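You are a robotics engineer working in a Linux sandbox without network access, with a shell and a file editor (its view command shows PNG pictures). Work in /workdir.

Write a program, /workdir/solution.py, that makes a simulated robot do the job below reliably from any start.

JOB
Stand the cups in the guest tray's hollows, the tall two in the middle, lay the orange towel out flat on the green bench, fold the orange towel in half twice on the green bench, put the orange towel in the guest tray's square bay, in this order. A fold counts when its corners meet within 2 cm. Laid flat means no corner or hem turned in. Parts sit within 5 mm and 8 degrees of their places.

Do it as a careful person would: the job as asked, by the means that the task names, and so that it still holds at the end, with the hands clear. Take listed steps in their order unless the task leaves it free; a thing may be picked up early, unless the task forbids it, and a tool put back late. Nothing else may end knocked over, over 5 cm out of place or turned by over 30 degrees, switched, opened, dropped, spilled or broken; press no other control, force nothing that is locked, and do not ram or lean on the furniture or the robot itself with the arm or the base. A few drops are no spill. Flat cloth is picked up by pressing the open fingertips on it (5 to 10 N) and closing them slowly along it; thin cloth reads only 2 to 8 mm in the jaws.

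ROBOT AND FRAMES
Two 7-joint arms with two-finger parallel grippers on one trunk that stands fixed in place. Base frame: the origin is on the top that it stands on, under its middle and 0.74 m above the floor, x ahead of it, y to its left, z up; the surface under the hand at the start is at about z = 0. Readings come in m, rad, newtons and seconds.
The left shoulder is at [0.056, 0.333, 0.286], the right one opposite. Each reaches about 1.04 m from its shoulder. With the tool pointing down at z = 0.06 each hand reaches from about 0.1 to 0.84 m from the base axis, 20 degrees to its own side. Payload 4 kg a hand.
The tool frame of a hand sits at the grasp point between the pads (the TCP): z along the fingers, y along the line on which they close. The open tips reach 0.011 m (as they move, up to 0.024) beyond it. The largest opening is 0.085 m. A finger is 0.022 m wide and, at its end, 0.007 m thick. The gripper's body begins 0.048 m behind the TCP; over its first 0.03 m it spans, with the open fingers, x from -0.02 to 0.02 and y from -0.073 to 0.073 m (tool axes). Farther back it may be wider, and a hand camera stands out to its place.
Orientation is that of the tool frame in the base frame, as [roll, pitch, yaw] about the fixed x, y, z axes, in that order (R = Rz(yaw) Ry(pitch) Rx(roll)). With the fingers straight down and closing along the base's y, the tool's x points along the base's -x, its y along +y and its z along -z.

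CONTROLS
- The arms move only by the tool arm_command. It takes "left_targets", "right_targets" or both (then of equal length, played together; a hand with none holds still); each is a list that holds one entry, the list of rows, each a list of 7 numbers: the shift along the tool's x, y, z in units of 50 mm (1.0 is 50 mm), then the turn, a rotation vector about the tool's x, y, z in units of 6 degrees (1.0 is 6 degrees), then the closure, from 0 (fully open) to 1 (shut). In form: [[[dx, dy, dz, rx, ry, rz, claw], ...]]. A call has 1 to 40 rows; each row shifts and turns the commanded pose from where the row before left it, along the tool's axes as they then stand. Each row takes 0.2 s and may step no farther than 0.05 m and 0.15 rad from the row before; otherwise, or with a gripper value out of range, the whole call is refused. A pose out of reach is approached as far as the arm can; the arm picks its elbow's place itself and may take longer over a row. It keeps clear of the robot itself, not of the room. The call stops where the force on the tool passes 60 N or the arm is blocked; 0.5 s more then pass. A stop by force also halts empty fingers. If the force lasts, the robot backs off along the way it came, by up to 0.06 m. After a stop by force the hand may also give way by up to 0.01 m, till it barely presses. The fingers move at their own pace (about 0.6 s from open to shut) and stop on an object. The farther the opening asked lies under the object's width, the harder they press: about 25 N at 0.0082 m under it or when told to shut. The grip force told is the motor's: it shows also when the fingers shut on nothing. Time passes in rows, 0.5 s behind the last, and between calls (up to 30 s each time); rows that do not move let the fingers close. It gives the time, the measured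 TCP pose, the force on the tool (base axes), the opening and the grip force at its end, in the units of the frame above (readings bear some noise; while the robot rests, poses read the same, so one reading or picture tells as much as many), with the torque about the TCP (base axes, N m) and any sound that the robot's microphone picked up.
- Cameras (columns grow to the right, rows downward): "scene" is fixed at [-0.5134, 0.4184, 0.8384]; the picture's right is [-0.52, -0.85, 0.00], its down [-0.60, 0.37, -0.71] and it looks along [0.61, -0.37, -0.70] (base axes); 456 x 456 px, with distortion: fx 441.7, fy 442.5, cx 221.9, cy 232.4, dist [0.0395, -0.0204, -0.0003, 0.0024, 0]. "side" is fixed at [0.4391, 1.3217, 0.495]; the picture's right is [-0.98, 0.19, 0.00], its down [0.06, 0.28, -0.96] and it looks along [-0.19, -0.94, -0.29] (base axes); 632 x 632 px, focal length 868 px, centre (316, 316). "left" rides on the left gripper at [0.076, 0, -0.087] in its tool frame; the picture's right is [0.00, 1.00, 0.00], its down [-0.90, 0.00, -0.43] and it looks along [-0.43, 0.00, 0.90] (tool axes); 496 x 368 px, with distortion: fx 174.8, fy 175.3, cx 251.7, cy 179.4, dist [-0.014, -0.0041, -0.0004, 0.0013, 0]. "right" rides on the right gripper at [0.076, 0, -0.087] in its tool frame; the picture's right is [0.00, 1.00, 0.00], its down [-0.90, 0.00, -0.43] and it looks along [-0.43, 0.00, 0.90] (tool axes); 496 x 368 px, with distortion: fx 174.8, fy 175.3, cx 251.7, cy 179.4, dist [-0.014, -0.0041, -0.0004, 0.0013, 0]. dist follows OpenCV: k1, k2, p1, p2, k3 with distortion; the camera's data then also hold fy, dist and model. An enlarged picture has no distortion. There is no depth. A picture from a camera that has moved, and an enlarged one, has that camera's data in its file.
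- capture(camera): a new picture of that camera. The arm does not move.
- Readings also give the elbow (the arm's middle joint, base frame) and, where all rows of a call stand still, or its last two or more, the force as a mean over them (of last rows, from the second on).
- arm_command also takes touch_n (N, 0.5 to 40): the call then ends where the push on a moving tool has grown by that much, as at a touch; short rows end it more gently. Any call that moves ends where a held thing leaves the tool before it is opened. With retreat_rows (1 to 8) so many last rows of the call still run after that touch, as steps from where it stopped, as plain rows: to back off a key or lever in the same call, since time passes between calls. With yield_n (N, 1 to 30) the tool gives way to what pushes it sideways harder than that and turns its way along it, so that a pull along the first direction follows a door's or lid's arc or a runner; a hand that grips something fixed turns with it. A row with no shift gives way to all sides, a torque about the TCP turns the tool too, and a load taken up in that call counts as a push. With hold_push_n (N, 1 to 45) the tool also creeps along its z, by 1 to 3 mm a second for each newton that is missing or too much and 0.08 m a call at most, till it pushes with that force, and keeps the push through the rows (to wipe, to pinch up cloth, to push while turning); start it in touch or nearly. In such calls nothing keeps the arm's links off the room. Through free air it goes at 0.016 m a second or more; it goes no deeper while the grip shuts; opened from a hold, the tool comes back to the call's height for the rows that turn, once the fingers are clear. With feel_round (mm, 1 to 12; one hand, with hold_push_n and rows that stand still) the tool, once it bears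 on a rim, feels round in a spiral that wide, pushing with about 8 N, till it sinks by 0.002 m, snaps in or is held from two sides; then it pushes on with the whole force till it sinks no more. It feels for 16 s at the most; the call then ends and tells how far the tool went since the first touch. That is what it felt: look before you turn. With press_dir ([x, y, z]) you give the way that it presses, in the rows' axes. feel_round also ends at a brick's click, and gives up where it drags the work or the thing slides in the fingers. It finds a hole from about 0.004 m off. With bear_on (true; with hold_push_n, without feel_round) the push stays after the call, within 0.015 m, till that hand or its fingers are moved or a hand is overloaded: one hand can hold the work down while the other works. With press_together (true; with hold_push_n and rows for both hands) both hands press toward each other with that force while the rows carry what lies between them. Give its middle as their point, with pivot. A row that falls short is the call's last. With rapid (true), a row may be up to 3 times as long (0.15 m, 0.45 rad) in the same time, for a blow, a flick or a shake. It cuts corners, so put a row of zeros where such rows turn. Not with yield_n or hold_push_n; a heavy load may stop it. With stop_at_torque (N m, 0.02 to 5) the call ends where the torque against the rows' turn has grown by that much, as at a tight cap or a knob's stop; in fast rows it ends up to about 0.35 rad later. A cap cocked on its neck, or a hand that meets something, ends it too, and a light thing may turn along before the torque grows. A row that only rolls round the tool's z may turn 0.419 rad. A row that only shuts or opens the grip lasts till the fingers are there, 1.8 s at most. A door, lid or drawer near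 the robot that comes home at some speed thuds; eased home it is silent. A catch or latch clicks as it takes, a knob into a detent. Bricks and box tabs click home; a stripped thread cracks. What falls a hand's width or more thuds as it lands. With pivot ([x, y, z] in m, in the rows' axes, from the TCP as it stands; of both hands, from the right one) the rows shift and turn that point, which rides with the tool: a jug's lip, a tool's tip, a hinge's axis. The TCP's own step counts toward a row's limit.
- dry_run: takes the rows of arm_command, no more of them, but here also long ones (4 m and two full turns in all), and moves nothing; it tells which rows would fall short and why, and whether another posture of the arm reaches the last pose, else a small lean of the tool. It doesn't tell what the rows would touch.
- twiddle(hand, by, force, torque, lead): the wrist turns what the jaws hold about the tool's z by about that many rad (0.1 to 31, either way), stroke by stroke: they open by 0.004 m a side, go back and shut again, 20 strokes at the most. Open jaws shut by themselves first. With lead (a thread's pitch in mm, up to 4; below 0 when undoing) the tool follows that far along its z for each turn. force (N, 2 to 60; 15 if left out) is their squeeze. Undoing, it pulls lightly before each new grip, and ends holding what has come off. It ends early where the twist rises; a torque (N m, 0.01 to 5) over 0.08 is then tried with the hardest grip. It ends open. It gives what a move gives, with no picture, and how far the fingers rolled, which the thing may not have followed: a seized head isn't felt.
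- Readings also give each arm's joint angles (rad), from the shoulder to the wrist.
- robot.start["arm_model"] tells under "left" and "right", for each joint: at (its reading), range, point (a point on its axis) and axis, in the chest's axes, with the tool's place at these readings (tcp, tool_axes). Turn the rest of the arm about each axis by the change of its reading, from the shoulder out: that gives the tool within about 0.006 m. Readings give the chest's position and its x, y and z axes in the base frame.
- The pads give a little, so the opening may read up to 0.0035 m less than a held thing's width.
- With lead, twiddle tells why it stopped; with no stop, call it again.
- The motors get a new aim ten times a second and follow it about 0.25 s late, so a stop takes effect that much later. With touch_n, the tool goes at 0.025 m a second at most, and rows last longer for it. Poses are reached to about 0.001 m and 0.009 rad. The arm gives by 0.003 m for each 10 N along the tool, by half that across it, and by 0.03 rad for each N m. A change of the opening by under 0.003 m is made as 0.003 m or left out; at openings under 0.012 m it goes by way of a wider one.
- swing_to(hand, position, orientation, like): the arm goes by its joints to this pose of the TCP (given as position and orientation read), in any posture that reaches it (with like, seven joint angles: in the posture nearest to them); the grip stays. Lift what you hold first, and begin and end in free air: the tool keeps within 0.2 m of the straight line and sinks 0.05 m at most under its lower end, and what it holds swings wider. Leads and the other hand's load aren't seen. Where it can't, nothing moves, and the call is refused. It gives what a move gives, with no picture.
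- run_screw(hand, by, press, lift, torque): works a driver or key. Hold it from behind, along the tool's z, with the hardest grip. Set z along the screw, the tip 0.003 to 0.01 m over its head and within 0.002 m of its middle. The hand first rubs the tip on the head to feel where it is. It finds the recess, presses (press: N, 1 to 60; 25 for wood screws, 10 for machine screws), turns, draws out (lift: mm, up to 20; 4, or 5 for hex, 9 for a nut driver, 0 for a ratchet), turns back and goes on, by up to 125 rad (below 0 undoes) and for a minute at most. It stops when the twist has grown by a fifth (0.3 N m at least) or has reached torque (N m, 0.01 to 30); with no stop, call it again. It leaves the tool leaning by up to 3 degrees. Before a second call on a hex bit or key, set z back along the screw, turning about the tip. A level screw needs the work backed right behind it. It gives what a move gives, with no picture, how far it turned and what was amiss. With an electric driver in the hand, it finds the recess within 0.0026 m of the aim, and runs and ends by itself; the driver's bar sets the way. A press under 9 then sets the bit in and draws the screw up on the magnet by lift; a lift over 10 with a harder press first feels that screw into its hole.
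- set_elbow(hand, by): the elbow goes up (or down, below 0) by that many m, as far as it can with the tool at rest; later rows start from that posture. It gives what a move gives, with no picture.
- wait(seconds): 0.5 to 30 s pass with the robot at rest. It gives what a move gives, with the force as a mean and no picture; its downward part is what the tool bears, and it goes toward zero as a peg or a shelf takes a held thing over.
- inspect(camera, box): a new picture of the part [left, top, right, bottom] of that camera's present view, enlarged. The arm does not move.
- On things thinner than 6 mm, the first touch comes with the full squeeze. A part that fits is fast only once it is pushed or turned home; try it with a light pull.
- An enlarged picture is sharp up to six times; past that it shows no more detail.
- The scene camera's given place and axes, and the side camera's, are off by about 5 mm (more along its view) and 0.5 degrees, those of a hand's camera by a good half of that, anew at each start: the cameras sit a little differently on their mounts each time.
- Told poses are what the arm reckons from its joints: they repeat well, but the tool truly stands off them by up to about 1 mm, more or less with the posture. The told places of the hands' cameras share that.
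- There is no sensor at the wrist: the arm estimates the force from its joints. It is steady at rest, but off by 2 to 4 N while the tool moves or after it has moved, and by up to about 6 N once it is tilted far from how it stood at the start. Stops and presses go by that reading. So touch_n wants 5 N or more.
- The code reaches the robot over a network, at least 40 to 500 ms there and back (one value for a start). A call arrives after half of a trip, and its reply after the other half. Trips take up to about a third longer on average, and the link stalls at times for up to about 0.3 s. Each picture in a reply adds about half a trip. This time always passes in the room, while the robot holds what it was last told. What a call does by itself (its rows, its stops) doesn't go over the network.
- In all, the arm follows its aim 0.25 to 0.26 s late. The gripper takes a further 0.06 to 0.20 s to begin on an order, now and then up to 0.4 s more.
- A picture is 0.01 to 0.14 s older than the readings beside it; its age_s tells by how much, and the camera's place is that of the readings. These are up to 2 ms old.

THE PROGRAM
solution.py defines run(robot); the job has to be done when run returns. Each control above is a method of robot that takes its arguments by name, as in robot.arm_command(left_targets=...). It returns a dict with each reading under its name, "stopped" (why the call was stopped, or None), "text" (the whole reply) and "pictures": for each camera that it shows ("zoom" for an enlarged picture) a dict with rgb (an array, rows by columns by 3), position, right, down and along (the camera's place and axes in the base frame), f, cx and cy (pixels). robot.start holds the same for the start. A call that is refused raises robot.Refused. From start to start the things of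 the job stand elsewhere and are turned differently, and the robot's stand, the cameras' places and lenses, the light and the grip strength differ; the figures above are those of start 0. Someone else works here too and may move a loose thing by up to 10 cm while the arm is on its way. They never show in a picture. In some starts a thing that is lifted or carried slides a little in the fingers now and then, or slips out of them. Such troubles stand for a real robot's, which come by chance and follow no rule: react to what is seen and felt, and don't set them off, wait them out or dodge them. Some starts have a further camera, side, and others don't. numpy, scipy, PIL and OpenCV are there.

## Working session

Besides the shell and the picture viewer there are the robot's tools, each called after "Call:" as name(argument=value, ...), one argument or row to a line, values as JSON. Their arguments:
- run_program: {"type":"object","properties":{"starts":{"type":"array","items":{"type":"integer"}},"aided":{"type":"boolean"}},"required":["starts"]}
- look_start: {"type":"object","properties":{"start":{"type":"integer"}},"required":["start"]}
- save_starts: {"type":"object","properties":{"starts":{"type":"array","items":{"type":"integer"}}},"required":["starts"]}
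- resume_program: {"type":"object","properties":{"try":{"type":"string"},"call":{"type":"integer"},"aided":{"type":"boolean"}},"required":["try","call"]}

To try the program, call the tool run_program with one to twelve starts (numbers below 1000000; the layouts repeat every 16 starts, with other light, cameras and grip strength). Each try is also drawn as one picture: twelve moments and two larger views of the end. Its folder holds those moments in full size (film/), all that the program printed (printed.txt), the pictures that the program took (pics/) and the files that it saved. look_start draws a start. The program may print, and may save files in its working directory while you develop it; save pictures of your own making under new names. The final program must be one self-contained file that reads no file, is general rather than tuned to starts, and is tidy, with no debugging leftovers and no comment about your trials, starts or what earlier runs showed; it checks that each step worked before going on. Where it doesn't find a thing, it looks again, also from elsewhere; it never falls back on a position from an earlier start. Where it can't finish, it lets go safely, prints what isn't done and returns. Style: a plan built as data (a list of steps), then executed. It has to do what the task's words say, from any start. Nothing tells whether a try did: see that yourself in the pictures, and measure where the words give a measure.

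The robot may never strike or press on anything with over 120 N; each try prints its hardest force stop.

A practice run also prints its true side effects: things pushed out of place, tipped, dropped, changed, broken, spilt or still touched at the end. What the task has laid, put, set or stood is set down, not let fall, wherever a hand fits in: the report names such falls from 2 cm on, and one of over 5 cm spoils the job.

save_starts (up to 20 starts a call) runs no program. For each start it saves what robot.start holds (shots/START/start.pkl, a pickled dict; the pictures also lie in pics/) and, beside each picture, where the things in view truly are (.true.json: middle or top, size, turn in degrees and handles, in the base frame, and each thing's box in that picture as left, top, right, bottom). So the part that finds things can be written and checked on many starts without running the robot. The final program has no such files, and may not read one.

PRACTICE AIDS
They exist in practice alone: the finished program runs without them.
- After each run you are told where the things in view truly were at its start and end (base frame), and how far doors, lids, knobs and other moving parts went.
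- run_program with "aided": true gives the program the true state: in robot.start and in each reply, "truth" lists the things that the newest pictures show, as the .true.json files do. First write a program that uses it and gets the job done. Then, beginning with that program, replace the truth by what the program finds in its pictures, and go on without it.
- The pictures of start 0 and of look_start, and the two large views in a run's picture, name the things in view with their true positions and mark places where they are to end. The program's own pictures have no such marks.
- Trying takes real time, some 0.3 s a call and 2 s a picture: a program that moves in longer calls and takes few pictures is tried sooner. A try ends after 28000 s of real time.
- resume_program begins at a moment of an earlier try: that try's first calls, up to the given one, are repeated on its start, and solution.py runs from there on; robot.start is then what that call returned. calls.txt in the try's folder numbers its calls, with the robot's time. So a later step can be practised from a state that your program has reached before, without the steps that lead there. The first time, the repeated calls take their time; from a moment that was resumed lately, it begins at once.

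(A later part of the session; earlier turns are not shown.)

```bash
cd /workdir && cat src/10_core.py src/40_cloth.py src/50_fold.py src/60_plan.py
```

```text
"""Sets out a guest tray: cups into its hollows, the towel laid flat, folded twice and put in its bay."""
from dataclasses import dataclass, replace
from functools import cached_property, lru_cache
from itertools import permutations, product
from typing import Callable

import cv2
import numpy as np
from scipy import ndimage
from scipy.optimize import least_squares
from scipy.spatial.transform import Rotation

HANDS = ("left", "right")
SIDE = {"left": 1.0, "right": -1.0}
OTHER = {"left": "right", "right": "left"}

# The robot (m, rad).
MAX_OPENING = 0.085
UPPER_ARM, FOREARM, WRIST_TO_TCP = 0.42, 0.314, 0.31
WRIST_RANGE = (0.272, 0.715)         # distance from shoulder to wrist at which an arm moves freely
TURN_RANGE = (0.15, 6.1)             # heading from the arm's own bearing, toward its own side
LEAST_BEND = 0.15                    # of the wrist; straighter, it may flip over
ELBOW_SWING = 0.45                   # twist of the forearm from which on the elbow counts as swung out
ABOVE = 0.11                         # height of the fingertips that clears all that stands on the bench
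LEAST_GAP = 0.008                    # between the two arms
FAR_LIMIT = 0.64                     # beyond this x the hands keep as little of themselves as they can
LEANS = np.radians([0, 3, -3, 6, -6, 9, -9, 12, -12, 15, -15, 18, -18])
FINGERS_DOWN = np.diag([-1.0, 1.0, -1.0])
FINGER = np.array([(0.006, 0.003, back, 0.005) for back in (0.005, 0.015, 0.025, 0.035)]  # from the tip: x, out, back, radius
                  + [(0.005, 0.013, 0.044, 0.01), (0.005, 0.025, 0.052, 0.01), (0.013, 0.01, 0.057, 0.008)])
CAMERA_PLACE = np.array([0.076, 0.0, -0.087])
CAMERA_AXES = np.array([[0.0, 1.0, 0.0], [-0.9026, 0.0, -0.4305], [-0.4305, 0.0, 0.9026]]).T


class Trouble(Exception):
    """A move or a step that did not work out."""


def unit(v):
    return np.asarray(v, float) / np.linalg.norm(v)


def dist(a, b):
    return float(np.linalg.norm(np.asarray(a) - np.asarray(b)))


def bearing(v):
    return float(np.arctan2(v[1], v[0]))


def toward(angle):
    return np.array([np.cos(angle), np.sin(angle)])


def leftward(v):
    return np.array([-v[1], v[0]])


def wrap(angle, period=2 * np.pi):
    return (angle + period / 2) % period - period / 2


def at_height(xy, z):
    xy = np.asarray(xy, float)
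    return np.concatenate([xy, np.full(xy.shape[:-1] + (1,), z)], axis=-1)


def tip_reach(opening):
    """How far the fingertips stand beyond the TCP at this opening."""
    return 0.0238 - 0.0128 * (opening / MAX_OPENING) ** 3


def elbow_offset(wrist):
    """Where the raised elbow is, for a wrist at this offset from the shoulder."""
    reach = np.linalg.norm(wrist)
    along = (UPPER_ARM ** 2 - FOREARM ** 2 + reach ** 2) / (2 * reach)
    return along * wrist / reach + np.sqrt(max(UPPER_ARM ** 2 - along ** 2, 0)) * unit([0, 0, 1] - wrist * wrist[2] / reach ** 2)


# ---------------------------------------------------------------- moving

@dataclass(frozen=True, eq=False)
class Pose:
    """A hand with its fingers down, by the place of its fingertips. The camera looks at them toward `heading` and
    the jaws close across it; `lean` carries the wrist toward the heading and `roll` to the right of it."""
    xy: np.ndarray
    z: float
    heading: float = 0.0
    opening: float = MAX_OPENING
    lean: float = 0.0
    roll: float = 0.0

    @cached_property
    def axes(self):
        heading, lean, roll = (cv2.Rodrigues(turn)[0] for turn in np.diag(np.float64([self.roll, self.lean, self.heading]))[::-1])
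        return heading @ lean @ roll @ FINGERS_DOWN

    @cached_property
    def position(self):
        """Where the TCP is."""
        return at_height(self.xy, self.z) - tip_reach(self.opening) * self.axes[:, 2]

    def but(self, **changes):
        return replace(self, **changes)

    def shifted(self, by=(0.0, 0.0), up=0.0):
        return replace(self, xy=self.xy + np.asarray(by), z=self.z + up)

    def drawn_back(self, z):
        """This pose, drawn back along the fingers till their tips are at height z."""
        return self.shifted(self.axes[:2, 2] * (z - self.z) / self.axes[2, 2], z - self.z)

    def turned(self, halves):
        """The same grip, with the hand turned by so many half turns."""
        sign = -1 if halves % 2 else 1
        return replace(self, heading=self.heading + halves * np.pi, lean=sign * self.lean, roll=sign * self.roll)

    @cached_property
    def balls(self):
        """Balls (x, y, z, radius) that fill the hand behind its fingers, the camera and the wrist."""
        knuckle = 0.026 + 0.28 * self.opening
        balls = np.array([[0, knuckle, -0.065, 0.025], [0, -knuckle, -0.065, 0.025], [*CAMERA_PLACE, 0.03],
                          [0.05, 0.02, -0.145, 0.03], [0.05, -0.02, -0.145, 0.03], [-0.038, 0, -0.115, 0.022],
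                          [0, 0, -0.11, 0.045],
                          [0, 0, -0.17, 0.048], [0, 0, -0.24, 0.052], [0, 0, -WRIST_TO_TCP, 0.06]])
        balls[:, :3] = self.position + balls[:, :3] @ self.axes.T
        return balls

    @cached_property
    def finger_balls(self):
        """Balls that fill the fingers."""
        balls = np.vstack([(FINGER + [0, self.opening / 2, 0, 0]) * [i, j, -1, 1] for i, j in product((1, -1), repeat=2)])
        balls[:, :3] = at_height(self.xy, self.z) + balls[:, :3] @ self.axes.T
        return balls

    def blend(self, other, f):
        return Pose(**{name: (1 - f) * getattr(self, name) + f * getattr(other, name) for name in self.__dataclass_fields__})


class Rig:
    """The robot's arms, and the left hand's camera."""

    def __init__(self, robot):
        self.robot = robot
        self.state = dict(robot.start)
        chest = np.array(self.state["chest position"])
        self.shoulder = {h: np.array([0.06, 0.33 * SIDE[h], 0.0]) + chest for h in HANDS}
        self.lens = robot.start["pictures"].get("left")
        self.mount = np.zeros(6)
        self.aim, self.pose = {}, {}
        for h in HANDS:
            self._take_reading(h, min(self.width(h), MAX_OPENING))

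    def measured(self, hand):
        return (np.array(self.state[hand + "_position"], float),
                Rotation.from_euler("xyz", self.state[hand + "_orientation"]).as_matrix())

    def width(self, hand):
        return self.state[hand + "_width"]

    def force(self, hand):
        return np.array(self.state[hand + "_force"], float)

    def read_pose(self, hand):
        return self._pose_at(hand, self.pose[hand].opening)

    def _pose_at(self, hand, opening):
        position, axes = self.measured(hand)
        heading, lean, roll = Rotation.from_matrix(axes @ FINGERS_DOWN).as_euler("ZYX")
        tips = position + tip_reach(opening) * axes[:, 2]
        wound = bearing(position - self.shoulder[hand]) + SIDE[hand] * (np.pi - self.state[hand + "_joint angles"][6])
        return Pose(tips[:2], tips[2], wound + wrap(heading - wound), opening, lean, roll)

    def _take_reading(self, hand, opening):
        self.aim[hand], self.pose[hand] = self.measured(hand), self._pose_at(hand, opening)

    def wrist_offset(self, hand, pose):
        return pose.position - WRIST_TO_TCP * pose.axes[:, 2] - self.shoulder[hand]

    def wrist_turn(self, hand, pose):
        return SIDE[hand] * (pose.heading - bearing(self.wrist_offset(hand, pose)))

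    def wrist_bend(self, hand, pose):
        """How far the fingers point inward from the line of the forearm."""
        out = self.wrist_offset(hand, pose)
        forearm, level = out - elbow_offset(out), unit([out[0], out[1], 0])
        return np.arctan2(forearm @ level, -forearm[2]) - np.arctan2(pose.axes[:, 2] @ level, -pose.axes[2, 2])

    def reaches(self, hand, pose):
        return (WRIST_RANGE[0] - 1e-6 <= np.linalg.norm(self.wrist_offset(hand, pose)) <= WRIST_RANGE[1] + 1e-6
                and TURN_RANGE[0] <= self.wrist_turn(hand, pose) <= TURN_RANGE[1] and self.wrist_bend(hand, pose) > LEAST_BEND)

    def leaned(self, hand, pose):
        """This pose with the least lean at which the arm reaches it, or None."""
        tries = (pose.but(lean=pose.lean + lean) for lean in LEANS)
        return next((p for p in tries if self.reaches(hand, p)), None)

    @lru_cache(maxsize=2000)
    def arm_balls(self, hand, pose):
        """Balls that fill the hand and the forearm."""
        out = self.wrist_offset(hand, pose)
        forearm = self.shoulder[hand] + np.linspace(out, elbow_offset(out), 7)[1:]
        return np.vstack([pose.balls, at_height(forearm, 0.052)])

    def gap(self, left, right):
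        """The room between the two arms in these poses."""
        a, b = self.arm_balls("left", left), self.arm_balls("right", right)
        return (np.linalg.norm(a[:, None, :3] - b[:, :3], axis=-1) - a[:, 3:] - b[:, 3]).min()

    def keep_apart(self, ways):
        """Whether the arms stay clear of each other as they come to their ways and go along them together."""
        left, right = (ways[h][0].but(z=ABOVE) for h in HANDS)
        coming = self.way_over("right", self.parked("right", right.heading), right)
        return all(self.gap(*pair) > LEAST_GAP for pair in (*zip(ways["left"], ways["right"]), *product([left], coming)))

    def fits(self, hand, way):
        """Each way to turn these poses by half turns and lean them so that the arm reaches them all, with its cost."""
        for halves in range(-3, 4):
            poses = [p.turned(halves) for p in way]
            if all(-0.5 < self.wrist_turn(hand, p) < 7 for p in poses):
                poses = [self.leaned(hand, p) for p in poses]
                if all(poses):
                    far_side = max((p.balls[:, 0] + p.balls[:, 3]).max() for p in poses) - FAR_LIMIT
                    yield (max(abs(p.lean) for p in poses) + 20 * max(far_side, 0)
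                           + 0.02 * abs(poses[0].heading - self.pose[hand].heading)), poses

    def fit(self, hand, way):
        """The easiest of these, or None."""
        return min(self.fits(hand, way), key=lambda fit: fit[0], default=(None, None))[1]

    def easiest_pair(self, choices, join=lambda ways: ways):
        """Of each hand's (cost, poses), the cheapest two that keep the arms apart, or None.
        `join` adapts the two ways to each other."""
        pairs = []
        for (cost, left), (other_cost, right) in product(choices["left"], choices["right"]):
            gap = self.gap(left[0], right[0])
            if gap > LEAST_GAP:
                pairs.append((cost + other_cost + max(0.025 - gap, 0), {"left": left, "right": right}))
        joined = (join(ways) for _, ways in sorted(pairs, key=lambda pair: pair[0])[:200])
        return next((ways for ways in joined if self.keep_apart(ways)), None)

    def fit_all(self, ways):
        """These ways of one or both hands, fitted to the arms."""
        if len(ways) == 2:
            fitted = self.easiest_pair({h: list(self.fits(h, way)) for h, way in ways.items()})
        else:
            fitted = {h: self.fit(h, way) for h, way in ways.items()}
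        if not (fitted and all(fitted.values())):
            raise Trouble("the hands do not get there")
        return fitted

    def _poses(self, ways, step):
        poses = {h: [self.pose[h]] for h in ways}
        for goals in zip(*ways.values()):
            legs = [(poses[h][-1], goal) for h, goal in zip(ways, goals)]
            count = max(max(dist(a.position, b.position) / step,
                            dist((a.heading, a.lean, a.roll), (b.heading, b.lean, b.roll)) / 0.125) for a, b in legs)
            count = max(1, int(np.ceil(count - 1e-6)))
            for h, (a, b) in zip(ways, legs):
                poses[h] += [a.blend(b, (i + 1) / count) for i in range(count)]
        return {h: p[1:] for h, p in poses.items()}

    def _rows(self, hand, poses):
        position, axes = self.aim[hand]
        rows = []
        for pose in poses:
            shift = axes.T @ (pose.position - position) / 0.05
            turn = Rotation.from_matrix(axes.T @ pose.axes).as_rotvec() / np.radians(6)
            claw = np.clip(1 - pose.opening / MAX_OPENING, 0, 1)
            rows.append([float(v) for v in (*shift, *turn, claw)])
            position, axes = pose.position, pose.axes
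        return [rows]

    def call(self, control, **arguments):
        try:
            reply = getattr(self.robot, control)(**arguments)
        except self.robot.Refused as refusal:
            raise Trouble(f"{control} was refused ({refusal})")
        self.state.update(reply)
        note_reply(self, control, reply)  # DEV
        return reply

    def move(self, ways, step=0.04, pressing=False, **options):
        """Take each hand through its list of poses, together. Returns True where a touch or a lost
        load ended the move early; raises Trouble where an arm was blocked or fell short."""
        poses = self._poses(ways, step)
        for first in range(0, len(next(iter(poses.values()))), 40):
            part = {h: p[first:first + 40] for h, p in poses.items()}
            reply = self.call("arm_command", **{h + "_targets": self._rows(h, p) for h, p in part.items()}, **options)
            astray = max(dist(self.measured(h)[0], p[-1].position) for h, p in part.items()) > 0.012
            for h, p in part.items():
                if reply["stopped"] or astray:
                    self._take_reading(h, p[-1].opening)
                else:
                    self._arrive(h, p[-1], 0.0 if pressing else 0.5)
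            if reply["stopped"] and "blocked" not in reply["stopped"]:
                return True
            if reply["stopped"] or astray:
                raise Trouble("an arm did not get to its pose")
        return False

    def _arrive(self, hand, goal, share):
        """Keep track of the pose that the robot aims at, which the next rows start from."""
        position, axes = self.measured(hand)
        lag = Rotation.from_matrix(goal.axes.T @ axes).as_rotvec()
        self.aim[hand] = (goal.position + share * (position - goal.position),
                          goal.axes @ Rotation.from_rotvec(share * lag).as_matrix())
        self.pose[hand] = goal

    def go(self, hand, *poses, **options):
        return self.move({hand: list(poses)}, **options)

    def within_reach(self, hand, pose):
        """This pose, shifted toward the shoulder or away from it as far as the arm needs."""
        out = self.wrist_offset(hand, pose)
        limits = np.sqrt(np.maximum(np.square(WRIST_RANGE) - out[2] ** 2, 0))
        return pose.shifted(unit(out[:2]) * np.clip(np.hypot(*out[:2]), *limits) - out[:2])

    def upright(self, hand, pose):
        """This pose without its lean, under the same place of the wrist."""
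        return pose.but(xy=(self.shoulder[hand] + self.wrist_offset(hand, pose))[:2], lean=0.0, roll=0.0)

    def round_shoulder(self, hand, start, end, f, wider=0.0):
        """The pose at share f of the way from start to end, with the wrist on a curve round the shoulder."""
        a, b = (self.wrist_offset(hand, p)[:2] for p in (start, end))
< truncated lines 326-449 >
...ne at height z: rows run along x, columns along y."""

    def __init__(self, picture, centre, half, z, cell=0.001):
        self.picture, self.cell = picture, cell
        self.origin = np.asarray(centre, float) - half
        counts = np.round(2 * np.broadcast_to(half, 2) / cell).astype(int) + 1
        self.grid = self.origin + cell * np.stack(np.indices(counts), axis=-1)
        self.rgb, self.seen = picture.sample(at_height(self.grid, z))
        smooth = cv2.GaussianBlur(self.rgb, (0, 0), 0.8)
        red, yellow = redness(smooth), yellowness(smooth)
        green = self.seen & (red < 0.08) & (red > -0.25) & (yellow - red > 0.13)
        self.bench = np.median(smooth[green], axis=0) if green.sum() > 200 else np.array([130.0, 140.0, 118.0])
        self.red = red - redness(self.bench)
        self.yellow = yellow - yellowness(self.bench)

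    def place(self, cells):
        return self.origin + self.cell * np.asarray(cells, float)

    def value(self, field, xy):
        cells = (np.asarray(xy) - self.origin) / self.cell
        return ndimage.map_coordinates(np.asarray(field, np.float32), np.moveaxis(cells, -1, 0), order=1)


def square(centre, half, z):
    return at_height(centre + half * np.array([[1, 1], [1, -1], [-1, -1], [-1, 1]]), z)


def disc(radius):
    return cv2.getStructuringElement(cv2.MORPH_ELLIPSE, (2 * radius + 1, 2 * radius + 1))


def opened(mask, radius):
    return cv2.morphologyEx(mask.astype(np.uint8), cv2.MORPH_OPEN, disc(radius)) > 0


# ---------------------------------------------------------------- handling cloth

LAYER = 0.0012                       # thickness of one layer of the towel
PRESS = 0.003                        # how far under the touch the fingertips aim, for about 6 N
CLOSING = 0.007                      # how far the jaws close in one row of a pinch


def together(ways, index):
    return {h: way[index] for h, way in ways.items()}


def press_on(rig, poses, layers):
    """Bring the fingertips down on so many layers of cloth; gives the poses that press on it."""
    rig.approach({h: p.but(z=ABOVE) for h, p in poses.items()})
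    rig.move({h: [p.but(z=layers * LAYER + above) for above in (0.018, 0.006, -0.0027)] for h, p in poses.items()}, pressing=True)
    return {h: p.but(z=rig.read_pose(h).z - PRESS) for h, p in poses.items()}


def pinch(rig, grips, stays, layers=1, rises=(0.005, 0.01, 0.025)):
    """Press the open fingertips on the cloth and close them along it; gives the hands that then hold it.
    `stays` points to the finger that stays in place, or is zero where both move. A hand that is rolled rolls on as
    it closes, which keeps its lower finger on the bench."""
    rows = round(max(p.opening for p in grips.values()) / CLOSING)
    ways = {}
    for h, start in press_on(rig, grips, layers).items():
        shut = start.shifted(stays[h] * start.opening / 2).but(opening=0.0, roll=3.5 * start.roll)
        ways[h] = [start.blend(shut, f) for f in np.linspace(0, 1, rows + 1)] + [shut.shifted(up=up) for up in (PRESS, *rises)]
    rig.move(ways)
    note('HELD', [rig.width(h) for h in grips]); show(rig, 'pinched')  # DEV
    return [h for h in grips if holds(rig, h)]


def holds(rig, hand):
    return rig.width(hand) > 0.4 * LAYER


def smooth_out(rig, openings, stays, layers=1):
    """Let go with the fingertips pressed on the cloth, which draws the pinched ridge flat."""
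    rows = max(4, round(max(openings.values()) / 0.009))
    ways = {}
    for h, opening in openings.items():
        shut = rig.pose[h].but(z=layers * LAYER - 0.0012, roll=0.0)
        apart = shut.shifted(-stays[h] * opening / 2).but(opening=opening)
        ways[h] = [shut.blend(apart, f) for f in np.linspace(0, 1, rows + 1)] + [apart.shifted(up=up) for up in (0.002, 0.02, 0.08)]
    rig.move(ways)
    show(rig, 'released')  # DEV


def inner_fingers(grips):
    """For each hand, the way to its finger that is nearer to the other hand."""
    middle = np.mean([p.xy for p in grips.values()], axis=0)
    across = {h: leftward(toward(p.heading)) for h, p in grips.items()}
    return {h: across[h] * np.sign(across[h] @ (middle - p.xy)) for h, p in grips.items()}


def both_fingers(grips):
    return {h: np.zeros(2) for h in grips}

# ---------------------------------------------------------------- folding the towel

AHEAD, LEFT = np.eye(2)
CLEAR = 0.014                        # how far outside a hem the finger that sweeps it up comes down
ARC = 0.057                          # how high a hem rises over the ends of its way
FOLDING = ((0.2, 0.132), (0.17, 0.116), (0.12, 0.102), (0.06, 0.054), (0.02, 0.02), (0.0, 0.012))  # run to go, height
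STRIP_GRIPS = ((0.0, 0.05), (-0.017, 0.05), (0.0, 0.062), (0.012, 0.042))  # shift along the hem, bite
PACKET_GRIPS = ((0.0, 0.036), (0.012, 0.046), (-0.012, 0.03), (0.0, 0.056))


def from_side(quad, way):
    """The quad's corners, starting with those of the side that faces this way."""
    return np.roll(quad, -np.argmax((quad + np.roll(quad, -1, 0)) @ way), 0)


def hem_grip(point, inward, layers, bite):
    """Open jaws astride a hem, one finger `bite` inside it on the cloth and the other, a little lower, on the bench."""
    opening = bite + CLEAR
    return Pose(point + inward * (bite - opening / 2), 0.0, bearing(inward) + np.pi / 2, opening, roll=-layers * 0.001 / opening)


def take_hem(job, grip, inward, layers):
    """Sweep a hem up against the finger that pins the cloth. Tells whether all its layers then lie plainly in the
    jaws; if not, it is stroked flat again."""
    rig = job.rig
    pinch(rig, {"left": grip}, {"left": inward}, layers, rises=(PRESS, PRESS))
    if 0.0026 < rig.width("left") < 0.0056:
        job.regrips = 0
        return True
    job.regrips += 1
    smooth_out(rig, {"left": grip.opening}, {"left": inward}, layers)
    return False


def let_fall(rig, hands, way, wipe, opening=0.03):
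    """Open the jaws, and wipe what they held over toward `way` with the finger that is behind it."""
    apart = {h: rig.pose[h].shifted(way * 0.003).but(opening=opening) for h in hands}
    rig.move({h: [rig.pose[h].blend(p, 0.5), p, p, p.shifted(way * wipe, 0.004), p.shifted(way * wipe).but(z=0.06),
                  p.shifted(way * wipe).but(z=0.11)] for h, p in apart.items()}, step=0.015)


def fold_once(job):
    """Both hands lift the middle line till the halves hang side by side, and lay them down together."""
    rig, way = job.rig, AHEAD * (job.laid.onward if job.laid else -1)
    a, b, c, d = from_side(job.towel.quad, -LEFT)
    ends = {"right": (a + b) / 2, "left": (c + d) / 2}
    line = unit(ends["left"] - ends["right"])
    crease, ways = job.work + 0.065 * way, {}
    for h in HANDS:
        grip = Pose(ends[h] - SIDE[h] * 0.02 * line + 0.002 * way, 0.0, bearing(line), 0.036)
        last = Pose(crease + SIDE[h] * (dist(*ends.values()) / 2 - 0.02) * LEFT, 0.0, np.pi / 2, 0.0)
        laying = [last.shifted(-way * run).but(z=z) for run, z in FOLDING]
        ways[h] = [grip, grip.but(opening=0.0).blend(laying[0], 0.3).but(z=0.08)] + laying + [laying[-1].shifted(0.04 * way)]
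    ways = rig.fit_all(ways)
    if len(pinch(rig, together(ways, 0), both_fingers(HANDS))) < 2:
        return smooth_out(rig, {h: 0.04 for h in HANDS}, both_fingers(HANDS))
    job.folds, job.laid, job.towel_left = 1, Laid(crease, way[0], False), (job.work, 0.18)
    rig.move({h: poses[1:3] for h, poses in ways.items()}, step=0.025)
    rig.move({h: poses[3:-1] for h, poses in ways.items()}, step=0.02)
    let_fall(rig, ways, way, 0.035)


def fold_again(job):
    """The left hand turns the strip's end that is near the tray over onto its far end, like a page."""
    rig, (shift, bite) = job.rig, STRIP_GRIPS[job.regrips % len(STRIP_GRIPS)]
    a, b, c, d = from_side(job.towel.quad, LEFT)
    inward, outward = leftward(unit(b - a)), leftward(unit(c - d))
    aside = job.laid.onward * (0.014 + shift)
    grip = hem_grip((a + b) / 2 + aside * unit(b - a), inward, 2, bite)
    start = grip.shifted(inward * grip.opening / 2).but(z=0.02, opening=0.0)
    end = Pose((c + d) / 2 + aside * unit(c - d) - outward * (bite + 0.01), 0.016,
               grip.heading + wrap(bearing(outward) - bearing(inward)), 0.0)
    arc = [start.blend(end, (1 - np.cos(t)) / 2).shifted(up=ARC * np.sin(t)) for t in np.linspace(0, np.pi, 17)]
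    stroke = [end.shifted(outward * run).but(z=z) for run, z in (
        (-0.035, 0.08), (-0.035, 0.03), (-0.035, 0.012), (bite + 0.004, 0.009), (bite + 0.004, 0.08))]
    way = rig.fit_all({"left": [grip] + arc + stroke})["left"]
    if not take_hem(job, way[0], inward, 2):
        return
    job.folds, job.open_corner = 2, c if job.laid.onward > 0 else d
    job.towel_left = (a + b + 3 * c + 3 * d) / 8, 0.14
    rig.go("left", *way[1:8], step=0.02); gaps(rig, 'up'); side_snap(rig, 'up')  # DEV
    way = way[:1] + way[8:]  # DEV
    rig.go("left", *way[1:-len(stroke)], step=0.02)
    gaps(rig, 'laid'); side_snap(rig, 'laid')  # DEV
    let_fall(rig, ["left"], 0 * outward, 0.0)
    gaps(rig, 'free'); side_snap(rig, 'free')  # DEV
    rig.go("left", *way[-len(stroke):], step=0.015)
    side_snap(rig, 'stroked')  # DEV


def carry_to_bay(job):
    """Take the packet by its fold and draw it over the tray's rim into the bay."""
    rig, (shift, bite) = job.rig, PACKET_GRIPS[job.regrips % len(PACKET_GRIPS)]
    shift, bite = PACKET_GRIPS[(job.regrips + KK // 2 % 3) % 4]; note('VAR', 'bite', bite)  # DEV
    way = max(TRAY_SIDES @ job.tray.axes, key=lambda side: side @ LEFT)
    a, b, c, d = from_side(job.towel.quad, way)
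    inward = leftward(unit(b - a))
    grip = hem_grip((a + b) / 2 + shift * unit(b - a), inward, 4, bite)
    lifted = grip.shifted(inward * grip.opening / 2 + 0.02 * way).but(z=0.045, opening=0.0, roll=0.0)
    end = Pose(job.tray.bay + way * (dist(a + b, c + d) / 4 - bite + 0.014) + shift * leftward(way), 0.021,
               grip.heading + wrap(bearing(-way) - bearing(inward)), 0.0)
    poses = rig.fit_all({"left": [grip, lifted] + [end.shifted(-way * run).but(z=z) for run, z in (
        (0.2, 0.055), (0.08, 0.05), (0.02, 0.027), (0, 0.021))]})["left"]
    if not take_hem(job, poses[0], inward, 4):
        return
    job.towel_left = job.tray.bay, 0.14
    rig.go("left", rig.pose["left"].but(z=0.02), poses[1], step=0.02)
    gaps(rig, 'pinched'); side_snap(rig, 'packet')  # DEV
    rig.go("left", *poses[2:], step=0.02)
    gaps(rig, 'laid')  # DEV
    let_fall(rig, ["left"], way, 0.02, 0.026)


def has_size(towel, length, width, over):
    """Whether the outline is a rectangle of this size, none of whose sides is more than `over` too long."""
    excess = np.sort(np.linalg.norm(towel.quad - np.roll(towel.quad, 1, 0), axis=1)) - [width, width, length, length]
    return excess.min() > -0.016 and excess.max() < over


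def folded_once(job):
    return job.folds == 1 and has_size(job.towel, TOWEL_SIDE, TOWEL_SIDE / 2, 0.03)


def folded_twice(job):
    return job.folds == 2 and has_size(job.towel, TOWEL_SIDE / 2, TOWEL_SIDE / 2, 0.03)


def lies_in_bay(job):
    return folded_twice(job) and job.tray.in_bay(job.towel.line, 0.0).all()

# ---------------------------------------------------------------- the plan

class Job:
    """The robot, and what it knows of the things."""

    def __init__(self, robot):
        self.rig = Rig(robot)
        self.tray = None
        self.seated, self.loose = [], []
        self.towel = None            # its outline at the last look
        self.towel_left = None       # middle and half size of the square that it was left in
        self.folds = 0
        self.laid = None
        self.open_corner = None      # where the corners of the folded towel meet
        self.missed = []             # places where a pinch caught nothing
        self.regrips = 0             # grips on a hem that were given up since the last good one
        self.passes = self.idle = 0
        self.most_seen = 0.0

    @property
    def work(self):
        """The place on the bench, beside the tray, where the towel is laid out."""
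        return np.array([min(0.43, self.tray.centre[0] + 0.04), min(0.0, self.tray.centre[1] - 0.31)])

    def allows(self, grip):
        return not self.tray.covers(grip.xy, 0.03) and all(dist(grip.xy, place) > 0.009 for place in self.missed)


@dataclass(frozen=True)
class Step:
    name: str
    look: Callable                   # takes in the things
    done: Callable                   # whether they are as the step is to leave them
    act: Callable                    # makes one attempt
    tries: int
    ready: Callable = None           # whether an attempt can start from them; if not, the towel is laid flat anew


LAY_FLAT = Step("lay the towel flat", look_at_towel, lies_flat, flatten, 14)
PLAN = [
    Step("stand the cups in the tray", look_at_cups, lambda job: len(job.seated) == len(HOLLOWS), seat_a_cup, 12),
    LAY_FLAT,
    Step("fold the towel in half", look_at_towel, folded_once, fold_once, 3, lambda job: job.folds == 0 and lies_flat(job)),
    Step("fold it in half again", look_at_towel, folded_twice, fold_again, 4, folded_once),
    Step("put it in the tray's bay", look_at_towel, lies_in_bay, carry_to_bay, 4, folded_twice),
]
RESTARTS = 0


def recover(rig):
    """After a move that went wrong: open the hands, raise them and bring the arms to their usual posture."""
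    for h in HANDS:
        try:
            apart = rig.pose[h].but(opening=min(rig.width(h) + 0.016, MAX_OPENING))
            if apart.z < HOVER - 0.005:
                rig.go(h, apart, apart, apart, apart.drawn_back(HOVER))
            rig.unwind(h)
        except Trouble as trouble:
            print(f"clearing the {h} hand: {trouble}")


def carry_out(job, step, seen):
    """Look and act till the step is done; tells whether it is. `seen` says that the last look still holds."""
    for tries_left in range(step.tries, -1, -1):
        try:
            if not seen:
                step.look(job)
            seen = False
            if step.done(job):
                return True
            if not tries_left or step.ready and not step.ready(job):
                return False
            step.act(job)
        except Trouble as trouble:
            print(f"{step.name}: {trouble}")
            note('TROUBLE', step.name, trouble)  # DEV
            recover(job.rig)
    return False


def run(robot):
    job = Job(robot)
    recover(job.rig)
    index, restarts, last = 0, RESTARTS, None
    while index < len(PLAN):
        step = PLAN[index]
        if carry_out(job, step, seen=last is not None and last.look is step.look):
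            note('DONE', step.name)  # DEV
            index, last = index + 1, step
        elif step.ready and restarts:
            index, restarts, last = PLAN.index(LAY_FLAT), restarts - 1, None
        else:
            break
    recover(job.rig)
    print("not done: " + "; ".join(step.name for step in PLAN[index:]) if index < len(PLAN) else "done")
```

```bash
cd /workdir && sed -n 320,452p src/10_core.py; cat dev/x6.py
```

```text
        """This pose without its lean, under the same place of the wrist."""
        return pose.but(xy=(self.shoulder[hand] + self.wrist_offset(hand, pose))[:2], lean=0.0, roll=0.0)

    def round_shoulder(self, hand, start, end, f, wider=0.0):
        """The pose at share f of the way from start to end, with the wrist on a curve round the shoulder."""
        a, b = (self.wrist_offset(hand, p)[:2] for p in (start, end))
        out = (1 - f) * np.hypot(*a) + f * np.hypot(*b) + wider * np.sin(np.pi * f)
        pose = start.blend(end, f)
        wrist = out * toward((1 - f) * bearing(a) + f * bearing(b))
        return self.within_reach(hand, pose.shifted(wrist - self.wrist_offset(hand, pose)[:2]))

    def way_over(self, hand, start, goal):
        """The way from one pose to another, upright and over everything on the bench."""
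        ends = [p.but(z=max(p.z, ABOVE)) for p in (start, goal)]
        way = [self.round_shoulder(hand, *ends, f) for f in np.linspace(0, 1, 6)]
        if abs(goal.heading - start.heading) > 1:
            way[1:-1] = [self.within_reach(hand, self.upright(hand, p)) for p in way[1:-1]]
        return way + [goal]

    def travel(self, goals):
        self.move({h: self.way_over(h, self.pose[h], goal) for h, goal in goals.items()}, step=0.042)
        for h in goals:
            self.raise_elbow(h)

    def raise_elbow(self, hand):
        """Bring the elbow back over the arm if it has swung out."""
        if abs(self.state[hand + "_joint angles"][4]) > ELBOW_SWING:
            self.call("set_elbow", hand=hand, by=0.3)
            self._take_reading(hand, self.pose[hand].opening)

    def parked(self, hand, heading):
        return Pose(np.array([0.38, 0.48 * SIDE[hand]]), 0.22, SIDE[hand] * np.clip(SIDE[hand] * heading, 0.7, 6.3))

    def park(self, hand):
        goal = self.parked(hand, self.pose[hand].heading)
        if dist(self.pose[hand].position, goal.position) > 0.01:
            self.travel({hand: goal})

    def approach(self, goals):
        """Travel so that the hands do their turning while they are well apart."""
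        self.park("right")
        if "right" not in goals:
            return self.travel(goals)
        left = goals.get("left", self.parked("left", self.pose["left"].heading))
        self.travel({"left": left, "right": self.parked("right", goals["right"].heading)})
        self.travel({"right": goals["right"]})

    def unwind(self, hand):
        """Bring the arm to the posture that all moves reckon with: shoulder forward, elbow up."""
        angles = self.state[hand + "_joint angles"]
        if angles[1] < -0.3 or angles[5] < 0 or max(abs(angles[2]), abs(angles[4])) > 2.2:
            angle = np.clip(bearing(self.wrist_offset(hand, self.pose[hand])), -0.6, 0.6)
            ready = Pose(self.shoulder[hand][:2] + 0.38 * toward(angle), 0.3, angle + SIDE[hand] * 1.0)
            self.call("swing_to", hand=hand, position=ready.position.tolist(), like=[-angle, 0.4, 0, 1.5, 0, 1.3, np.pi - 1.0],
                      orientation=Rotation.from_matrix(ready.axes).as_euler("xyz").tolist())
            self._take_reading(hand, self.pose[hand].opening)

    def look_from(self, xy, z, turn=None):
        """Hold the left hand open over this place, or as near as it gets. `turn` is its heading from the arm's bearing."""
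        if turn is None:
            turn = np.clip(self.wrist_turn("left", self.pose["left"]), 0.3, 5.9)
        self.park("right")
        self.unwind("left")
        self.travel({"left": self.within_reach("left", Pose(np.asarray(xy), z, bearing(xy - self.shoulder["left"][:2]) + turn))})

    def picture(self):
        return Picture(self.call("capture", camera="left")["pictures"]["left"], self.mount)

    def close_up(self, points):
        """An enlarged picture that holds these points."""
        self.lens = self.lens or self.picture().data
        position, axes = self.measured("left")
        seen = (points - position - axes @ CAMERA_PLACE) @ axes @ CAMERA_AXES
        pixels = [self.lens["cx"], self.lens["cy"]] + self.lens["f"] * seen[:, :2] / np.maximum(seen[:, 2:], 0.02)
        size = np.array(self.lens["rgb"].shape[1::-1])
        low = np.clip(pixels.min(0), 0, size - 40)
        high = np.clip(pixels.max(0), low + 40, size)
        return Picture(self.call("inspect", camera="left", box=[int(v) for v in (*low, *high)])["pictures"]["zoom"], self.mount)


# ---------------------------------------------------------------- pictures

class Picture:
    """A picture with its camera. `mount` corrects the camera's told place (m) and axes (rad)."""

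    def __init__(self, data, mount=None):
        self.data = data
        self.rgb = np.asarray(data["rgb"], np.float32)
        self.axes = np.stack([data["right"], data["down"], data["along"]], axis=1).astype(float)
        self.position = np.array(data["position"], float)
        if mount is not None:
            self.position = self.position + self.axes @ mount[:3]
            self.axes = self.axes @ Rotation.from_rotvec(mount[3:]).as_matrix()
        self.focal = np.array([data["f"], data.get("fy", data["f"])])
        self.centre = np.array([data["cx"], data["cy"]])

    def project(self, points):
        seen = (points - self.position) @ self.axes
        depth = np.maximum(seen[..., 2], 1e-3)
        x, y = np.clip(seen[..., 0] / depth, -2, 2), np.clip(seen[..., 1] / depth, -2, 2)
        if self.data.get("dist") is not None:
            k1, k2, p1, p2, k3 = self.data["dist"]
            r2 = x * x + y * y
            k = 1 + r2 * (k1 + r2 * (k2 + r2 * k3))
            x, y = (x * k + 2 * p1 * x * y + p2 * (r2 + 2 * x * x), y * k + p1 * (r2 + 2 * y * y) + 2 * p2 * x * y)
        return self.centre + self.focal * np.stack([x, y], axis=-1)

    def on_plane(self, pixels, z):
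        """Where pixels of an enlarged picture lie at height z."""
        rays = at_height((pixels - self.centre) / self.focal, 1.0) @ self.axes.T
        return (self.position + rays * ((z - self.position[2]) / rays[..., 2])[..., None])[..., :2]

    def sample(self, points):
        """The colours at a grid of points, and which of these are in the picture."""
        pixels = self.project(points).astype(np.float32)
        inside = np.all((pixels >= 1) & (pixels <= np.array(self.rgb.shape[1::-1]) - 2), axis=-1)
        colours = cv2.remap(self.rgb, pixels[..., 0], pixels[..., 1], cv2.INTER_LINEAR, borderMode=cv2.BORDER_REPLICATE)
        return colours, inside


def redness(rgb):
    return np.log((rgb[..., 0] + 3) / (rgb[..., 1] + 3))


def yellowness(rgb):
    return np.log((rgb[..., 1] + 3) / (rgb[..., 2] + 3))


class TopView:
    """A picture laid out on the plane at height z: rows run along x, columns along y."""

    def __init__(self, picture, centre, half, z, cell=0.001):
        self.picture, self.cell = picture, cell

def own(rig,tag,z=None,half=0.05,hand='left'):
    p=rig.pose[hand]; snap(rig,tag,at_height(p.xy,p.z+0.005 if z is None else z),half,hand)
def after_fold1(robot):
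    job=quick_job(robot); job.folds=1; job.towel_left=(job.work,0.18); look_at_towel(job)
    C=np.array(true_towel(job.rig)['own_corners']); job.laid=Laid(job.work,np.sign(job.towel.centre[0]-C[:,0].mean()),False); return job
def wide_pinch(rig,h,grip,stay,layers,closing=0.0045):
    start=press_on(rig,{h:grip},layers)[h]; shut=start.shifted(stay*start.opening/2).but(opening=0.0)
    rig.go(h,*[start.blend(shut,f) for f in np.linspace(0,1,round(start.opening/closing)+1)],shut,shut.shifted(up=PRESS),shut.shifted(up=2*PRESS))
    note('HELD',[rig.width(h)])
def rolled_open(p,opening,way):
    """the lower finger stays"""
    g=(opening-0.005)/2; r=abs(p.roll)
    return p.shifted(-way*g*np.cos(r),g*np.sin(r)).but(opening=opening)
def page2(job,over=0.012,wide=0.068,roll=55,short=0.0,zend=0.015,peak=0.04,gape=0.035,back=0.05,rise=0.01,snaps=True):
    rig,h=job.rig,'right'; a,b,c,d=from_side(job.towel.quad,LEFT); inward,outward=leftward(unit(b-a)),leftward(unit(c-d))
    grip=Pose((a+b)/2+inward*(over+wide/2),0.0,bearing(inward)+np.pi/2,wide)
    start=grip.shifted(inward*wide/2).but(z=0.012,opening=0.0)
    end=Pose((c+d)/2-outward*(over+wide+short),zend,grip.heading+wrap(bearing(outward)-bearing(inward)),0.0,roll=np.radians(roll))
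    arc=[start.blend(end,(1-np.cos(t))/2).shifted(up=peak*np.sin(t)) for t in np.linspace(0,np.pi,17)]
    op=rolled_open(end,gape,outward); rel=[rolled_open(end,(gape+0.005)/2,outward),op,op]; out=[op.shifted(outward*back,rise),op.shifted(outward*(back+0.03),rise+0.03),op.shifted(outward*(back+0.03)).but(z=0.12,roll=0.0)]
    way=rig.fit_all({h:[grip]+arc+rel+out})[h]; note('WAY',way[0],way[17])
    wide_pinch(rig,h,way[0],inward,2)
    rig.go(h,*way[1:10],step=0.02); gaps(rig,'up'); snaps and own(rig,'up',hand=h)
    rig.go(h,*way[10:18],step=0.02); gaps(rig,'laid'); snaps and own(rig,'laid',half=0.07,hand=h)
    rig.go(h,*way[18:21],step=0.02); gaps(rig,'open'); snaps and own(rig,'open',half=0.07,hand=h)
    rig.go(h,way[21],step=0.01); gaps(rig,'back'); snaps and snap(rig,'back',at_height(end.xy+0.03*outward,0.01),0.08,h)
    rig.go(h,*way[22:],step=0.03); gaps(rig,'free')
    job.folds=2; job.towel_left=(a+b+3*c+3*d)/8,0.14
def carry2(job,across=0,wide=0.075,shift=(0,0),snaps=True,depth=0.0012):
    rig,h=job.rig,'left'; a,b,c,d=from_side(job.towel.quad,LEFT); side=bearing(a-b+d-c); shift=np.array(shift)
    grip=Pose(job.towel.quad.mean(0)+shift,0.0,side+across*np.pi/2,wide); top=BAY_FLOOR+4*LAYER
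    end=Pose(job.tray.bay+shift,top+0.004,grip.heading+wrap(job.tray.yaw-side,np.pi/2),0.0)
    fits=[(cost+(np.cos(w[0].heading)>0.7),w) for cost,w in rig.fits(h,[grip,grip.but(z=0.07,opening=0.0),end.but(z=0.07),end])]; way=min(fits,key=lambda f:f[0])[1]
    wide_pinch(rig,h,way[0],np.zeros(2),4)
    rig.go(h,way[1],step=0.015); gaps(rig,'pinched'); snaps and own(rig,'packet',half=0.06)
    rig.go(h,way[2],step=0.03); rig.go(h,way[3],step=0.015); gaps(rig,'laid')
    shut=way[3].but(z=top-depth); apart=shut.but(opening=wide)
    rig.go(h,*[shut.blend(apart,f) for f in np.linspace(0,1,15)],apart,*[apart.shifted(up=u) for u in (0.002,0.02,0.1)]); job.towel_left=job.tray.bay,0.14
    snaps and own(rig,'put',0.01,half=0.09)
def wide_pinches(rig,grips,layers,closing=0.0045,extra=0.0):
    ways={}
    for h,start in press_on(rig,grips,layers).items():
        start=start.shifted(up=-extra)
        shut=start.but(opening=0.0); ways[h]=[start.blend(shut,f) for f in np.linspace(0,1,round(start.opening/closing)+1)]+[shut,shut.shifted(up=PRESS),shut.shifted(up=2*PRESS)]
    rig.move(ways); note('HELD',[rig.width(h) for h in grips])
def mid2(job,wide=0.068,inset=0.02,bias=0.0,lean=0.15,low=0.016,wipe=0.05,way=LEFT,snaps=True,path=None,gape=0.03,extra=0.0):
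    rig=job.rig; a,b,c,d=from_side(job.towel.quad,-AHEAD)
    ends=[(a+b)/2,(c+d)/2]; line=unit(ends[1]-ends[0]); along=unit(a-b+d-c); along*=np.sign(along@way); line=leftward(along)*np.sign(leftward(along)@line)
    middle=(ends[0]+ends[1])/2+bias*along; half=abs((ends[1]-ends[0])@line)/2-inset; top=TOWEL_SIDE/2-wide/2
    path=[((0.2,top+0.024),(0.17,top-0.004),(0.12,top-0.018),(0.06,0.45*top),(0.02,low+0.008),(0,low)),((0.135,top+0.024),(0.125,top+0.002),(0.1,top-0.014),(0.055,0.6*top),(0.022,0.32*top),(0,low))][path or 0]
    crease=job.work+0.07*way; ways=None
    for hands in (HANDS,HANDS[::-1]):
        W={}
        for h,s in zip(hands,(-1,1)):
            grip=Pose(middle+s*half*line,0.0,bearing(-s*line),wide,-lean)
            last=Pose(crease+s*half*AHEAD,0.0,grip.heading-bearing(line),0.0,-lean)
            laying=[last.shifted(-way*run).but(z=z) for run,z in path]
            W[h]=[grip,grip.but(opening=0.0).blend(laying[0],0.2).but(z=0.07)]+laying+[laying[-1].shifted(wipe*way)]
        try: ways=rig.fit_all({h:W[h] for h in HANDS}); break
        except Trouble: pass
    note('WAY',together(ways,0),min(rig.gap(*q) for q in zip(ways['left'],ways['right'])))
    wide_pinches(rig,together(ways,0),2,extra=extra)
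    rig.move({h:p[1:3] for h,p in ways.items()},step=0.02); gaps(rig,'up'); snaps and [own(rig,'up',0.07,0.07,hand=h) for h in HANDS]
    rig.move({h:p[3:-1] for h,p in ways.items()},step=0.02); gaps(rig,'laid'); snaps and [own(rig,'laid',half=0.08,hand=h) for h in HANDS]
    let_fall(rig,ways,way,wipe,gape); gaps(rig,'free'); snaps and [snap(rig,'free',at_height(crease-0.035*way,0.01),0.09,h) for h in HANDS]
    job.folds=2; job.towel_left=job.work,0.14
def hand2(job,tail=0.034,wide=0.068,uA=0.138,zA=0.047,rA=60,rB=70,gap=0.012,dz=-0.004,short=0.002,peak=0.128,rend=10,wipe=0.03,zend=0.014,snaps=True):
    rig=job.rig; a,b,c,d=from_side(job.towel.quad,LEFT); inward,outward=leftward(unit(b-a)),leftward(unit(c-d)); hem=(a+b)/2; far=(c+d)/2; rad=np.radians
    h0=bearing(inward)+np.pi/2; P=lambda u,z,o,r:Pose(hem+u*inward,z,h0,o,roll=rad(r))
    A=[p.turned(-1) for p in (P(tail+wide/2,0,wide,0),P(tail+wide+0.012,0.025,0,15),P(uA,zA,0,rA))]
    B=[p.turned(1) for p in (P(uA-0.12,ABOVE,0.04,0),P(uA-0.07,zA+0.02,0.04,-rB),P(uA-0.05,zA+dz,0.04,-rB),P(uA-gap,zA+dz,0.04,-rB),P(uA-gap,zA+dz,0.0,-rB))]
    bite=tail-gap; end=Pose(far-outward*(bite+short),zend,h0+wrap(bearing(outward)-bearing(inward)),0.0,roll=rad(rend)).turned(1)
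    top=P(0.128,peak,0,-25).turned(1); turn=[top.blend(end,f).but(z=z) for f,z in ((0.3,peak-0.022),(0.6,0.066),(0.85,0.03),(1,zend))]
    wide_pinch(rig,'right',A[0],inward,2); rig.go('right',*A[1:],step=0.015); gaps(rig,'offer'); snaps and own(rig,'offer',hand='right')
    rig.travel({'left':B[0]}); rig.go('left',*B[1:3],step=0.03); rig.go('left',B[3],step=0.012); snaps and own(rig,'round')
    rig.go('left',*[B[3].blend(B[4],f) for f in (0.25,0.5,0.75,1,1,1)]); note('HELD',[rig.width('left')])
    ap=A[2].but(opening=0.026); out=ap.shifted(inward*0.055,0.028)
    rig.go('right',ap,ap,ap,out,step=0.012); snaps and own(rig,'taken',half=0.06)
    rig.go('right',out.shifted(inward*0.06).but(z=0.15,roll=0.0)); rig.park('right')
    rig.go('left',top,step=0.02); gaps(rig,'up'); snaps and own(rig,'up',0.06,0.08)
    rig.go('left',*turn,step=0.02); gaps(rig,'laid'); snaps and own(rig,'laid',half=0.08)
    let_fall(rig,['left'],outward,wipe); gaps(rig,'free'); snaps and snap(rig,'free',at_height(far-0.05*outward,0.01),0.09,'left')
    job.folds=2; job.towel_left=(a+b+3*c+3*d)/8,0.14

def open_pressed(rig,h,shut,stay,wide,rows=15):
    apart=shut.shifted(-stay*wide/2).but(opening=wide)
    rig.go(h,*[shut.blend(apart,f) for f in np.linspace(0,1,rows)],apart,pressing=True); note('F',rig.force(h)); rig.go(h,*[apart.shifted(up=u) for u in (0.004,0.02,0.1)])
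def carry3(job,wide=0.068,over=0.014,aside=0.0,lift=0.05,snaps=True):
    rig,h=job.rig,'left'; a,b,c,d=from_side(job.towel.quad,LEFT); inward=unit(c+d-a-b); size=dist(a+b,c+d)/2
    side=AHEAD*-job.laid.onward*aside
    grip=Pose((a+b)/2+inward*(over+wide/2)+side,0.0,bearing(inward)+np.pi/2,wide); shut=grip.shifted(inward*wide/2).but(opening=0.0)
    end=Pose(job.tray.bay+LEFT*(size/2-over-wide)+side,0.0,grip.heading+wrap(-np.pi/2-bearing(inward)),0.0); rim=end.xy[1]-(job.tray.centre[1]-TRAY_HALF[1])
    path=[shut.shifted(0.02*LEFT).but(z=0.025),end.shifted(-LEFT*(rim+0.04)).but(z=lift),end.shifted(-LEFT*(rim-0.03)).but(z=lift),end.shifted(-LEFT*0.04).but(z=0.036),end.shifted(0.006*LEFT).but(z=0.022),end.but(z=0.017)]
    fits=[(cost+(np.cos(w[0].heading)>0.7),w) for cost,w in rig.fits(h,[grip]+path)]; way=min(fits,key=lambda f:f[0])[1]
    start=press_on(rig,{h:way[0]},4)[h]; sh=start.shifted(inward*wide/2).but(opening=0.0)
    rig.go(h,*[start.blend(sh,f) for f in np.linspace(0,1,round(wide/0.0045)+1)],sh,sh.shifted(up=PRESS),sh.shifted(up=2*PRESS)); note('HELD',[rig.width(h)]); gaps(rig,'pinched')
    rig.go(h,*way[1:3],step=0.02); gaps(rig,'lifted'); snaps and own(rig,'lifted',half=0.07)
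    rig.go(h,*way[3:],step=0.015); gaps(rig,'laid'); snaps and own(rig,'laid',half=0.08)
    open_pressed(rig,h,way[-1].but(z=start.z+BAY_FLOOR),-LEFT,wide+0.006); job.towel_left=job.tray.bay,0.14
    snaps and snap(rig,'put',at_height(job.tray.bay,0.01),0.09,h)
def carry4(job,across=0,wide=0.075,snaps=True):
    rig,h=job.rig,'left'; a,b,c,d=from_side(job.towel.quad,LEFT); side=bearing(a-b+d-c)
    grip=Pose(job.towel.quad.mean(0),0.0,side+across*np.pi/2,wide)
    end=Pose(job.tray.bay,0.02,grip.heading+wrap(job.tray.yaw-side,np.pi/2),0.0)
    fits=[(cost+(np.cos(w[0].heading)>0.7),w) for cost,w in rig.fits(h,[grip,grip.but(z=0.065,opening=0.0),end.but(z=0.065),end])]; way=min(fits,key=lambda f:f[0])[1]
    start=press_on(rig,{h:way[0]},4)[h]; sh=start.but(opening=0.0)
    rig.go(h,*[start.blend(sh,f) for f in np.linspace(0,1,round(wide/0.0045)+1)],sh,sh.shifted(up=PRESS),sh.shifted(up=2*PRESS)); note('HELD',[rig.width(h)]); gaps(rig,'pinched')
    rig.go(h,way[1],step=0.015); gaps(rig,'lifted'); snaps and own(rig,'lifted',half=0.07)
    rig.go(h,way[2],step=0.03); rig.go(h,way[3],step=0.015); gaps(rig,'laid'); snaps and own(rig,'laid',half=0.08)
    open_pressed(rig,h,way[-1].but(z=start.z+BAY_FLOOR),np.zeros(2),wide+0.006); job.towel_left=job.tray.bay,0.14
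    snaps and snap(rig,'put',at_height(job.tray.bay,0.01),0.09,h)
def to_fold1(robot):
    job=quick_job(robot); recover(job.rig)
    if carry_out(job,replace(PLAN[1],tries=6),False) or job.towel.area>0.07:
        fold_once(job); look_at_towel(job)
        if job.folds==1: return job
```

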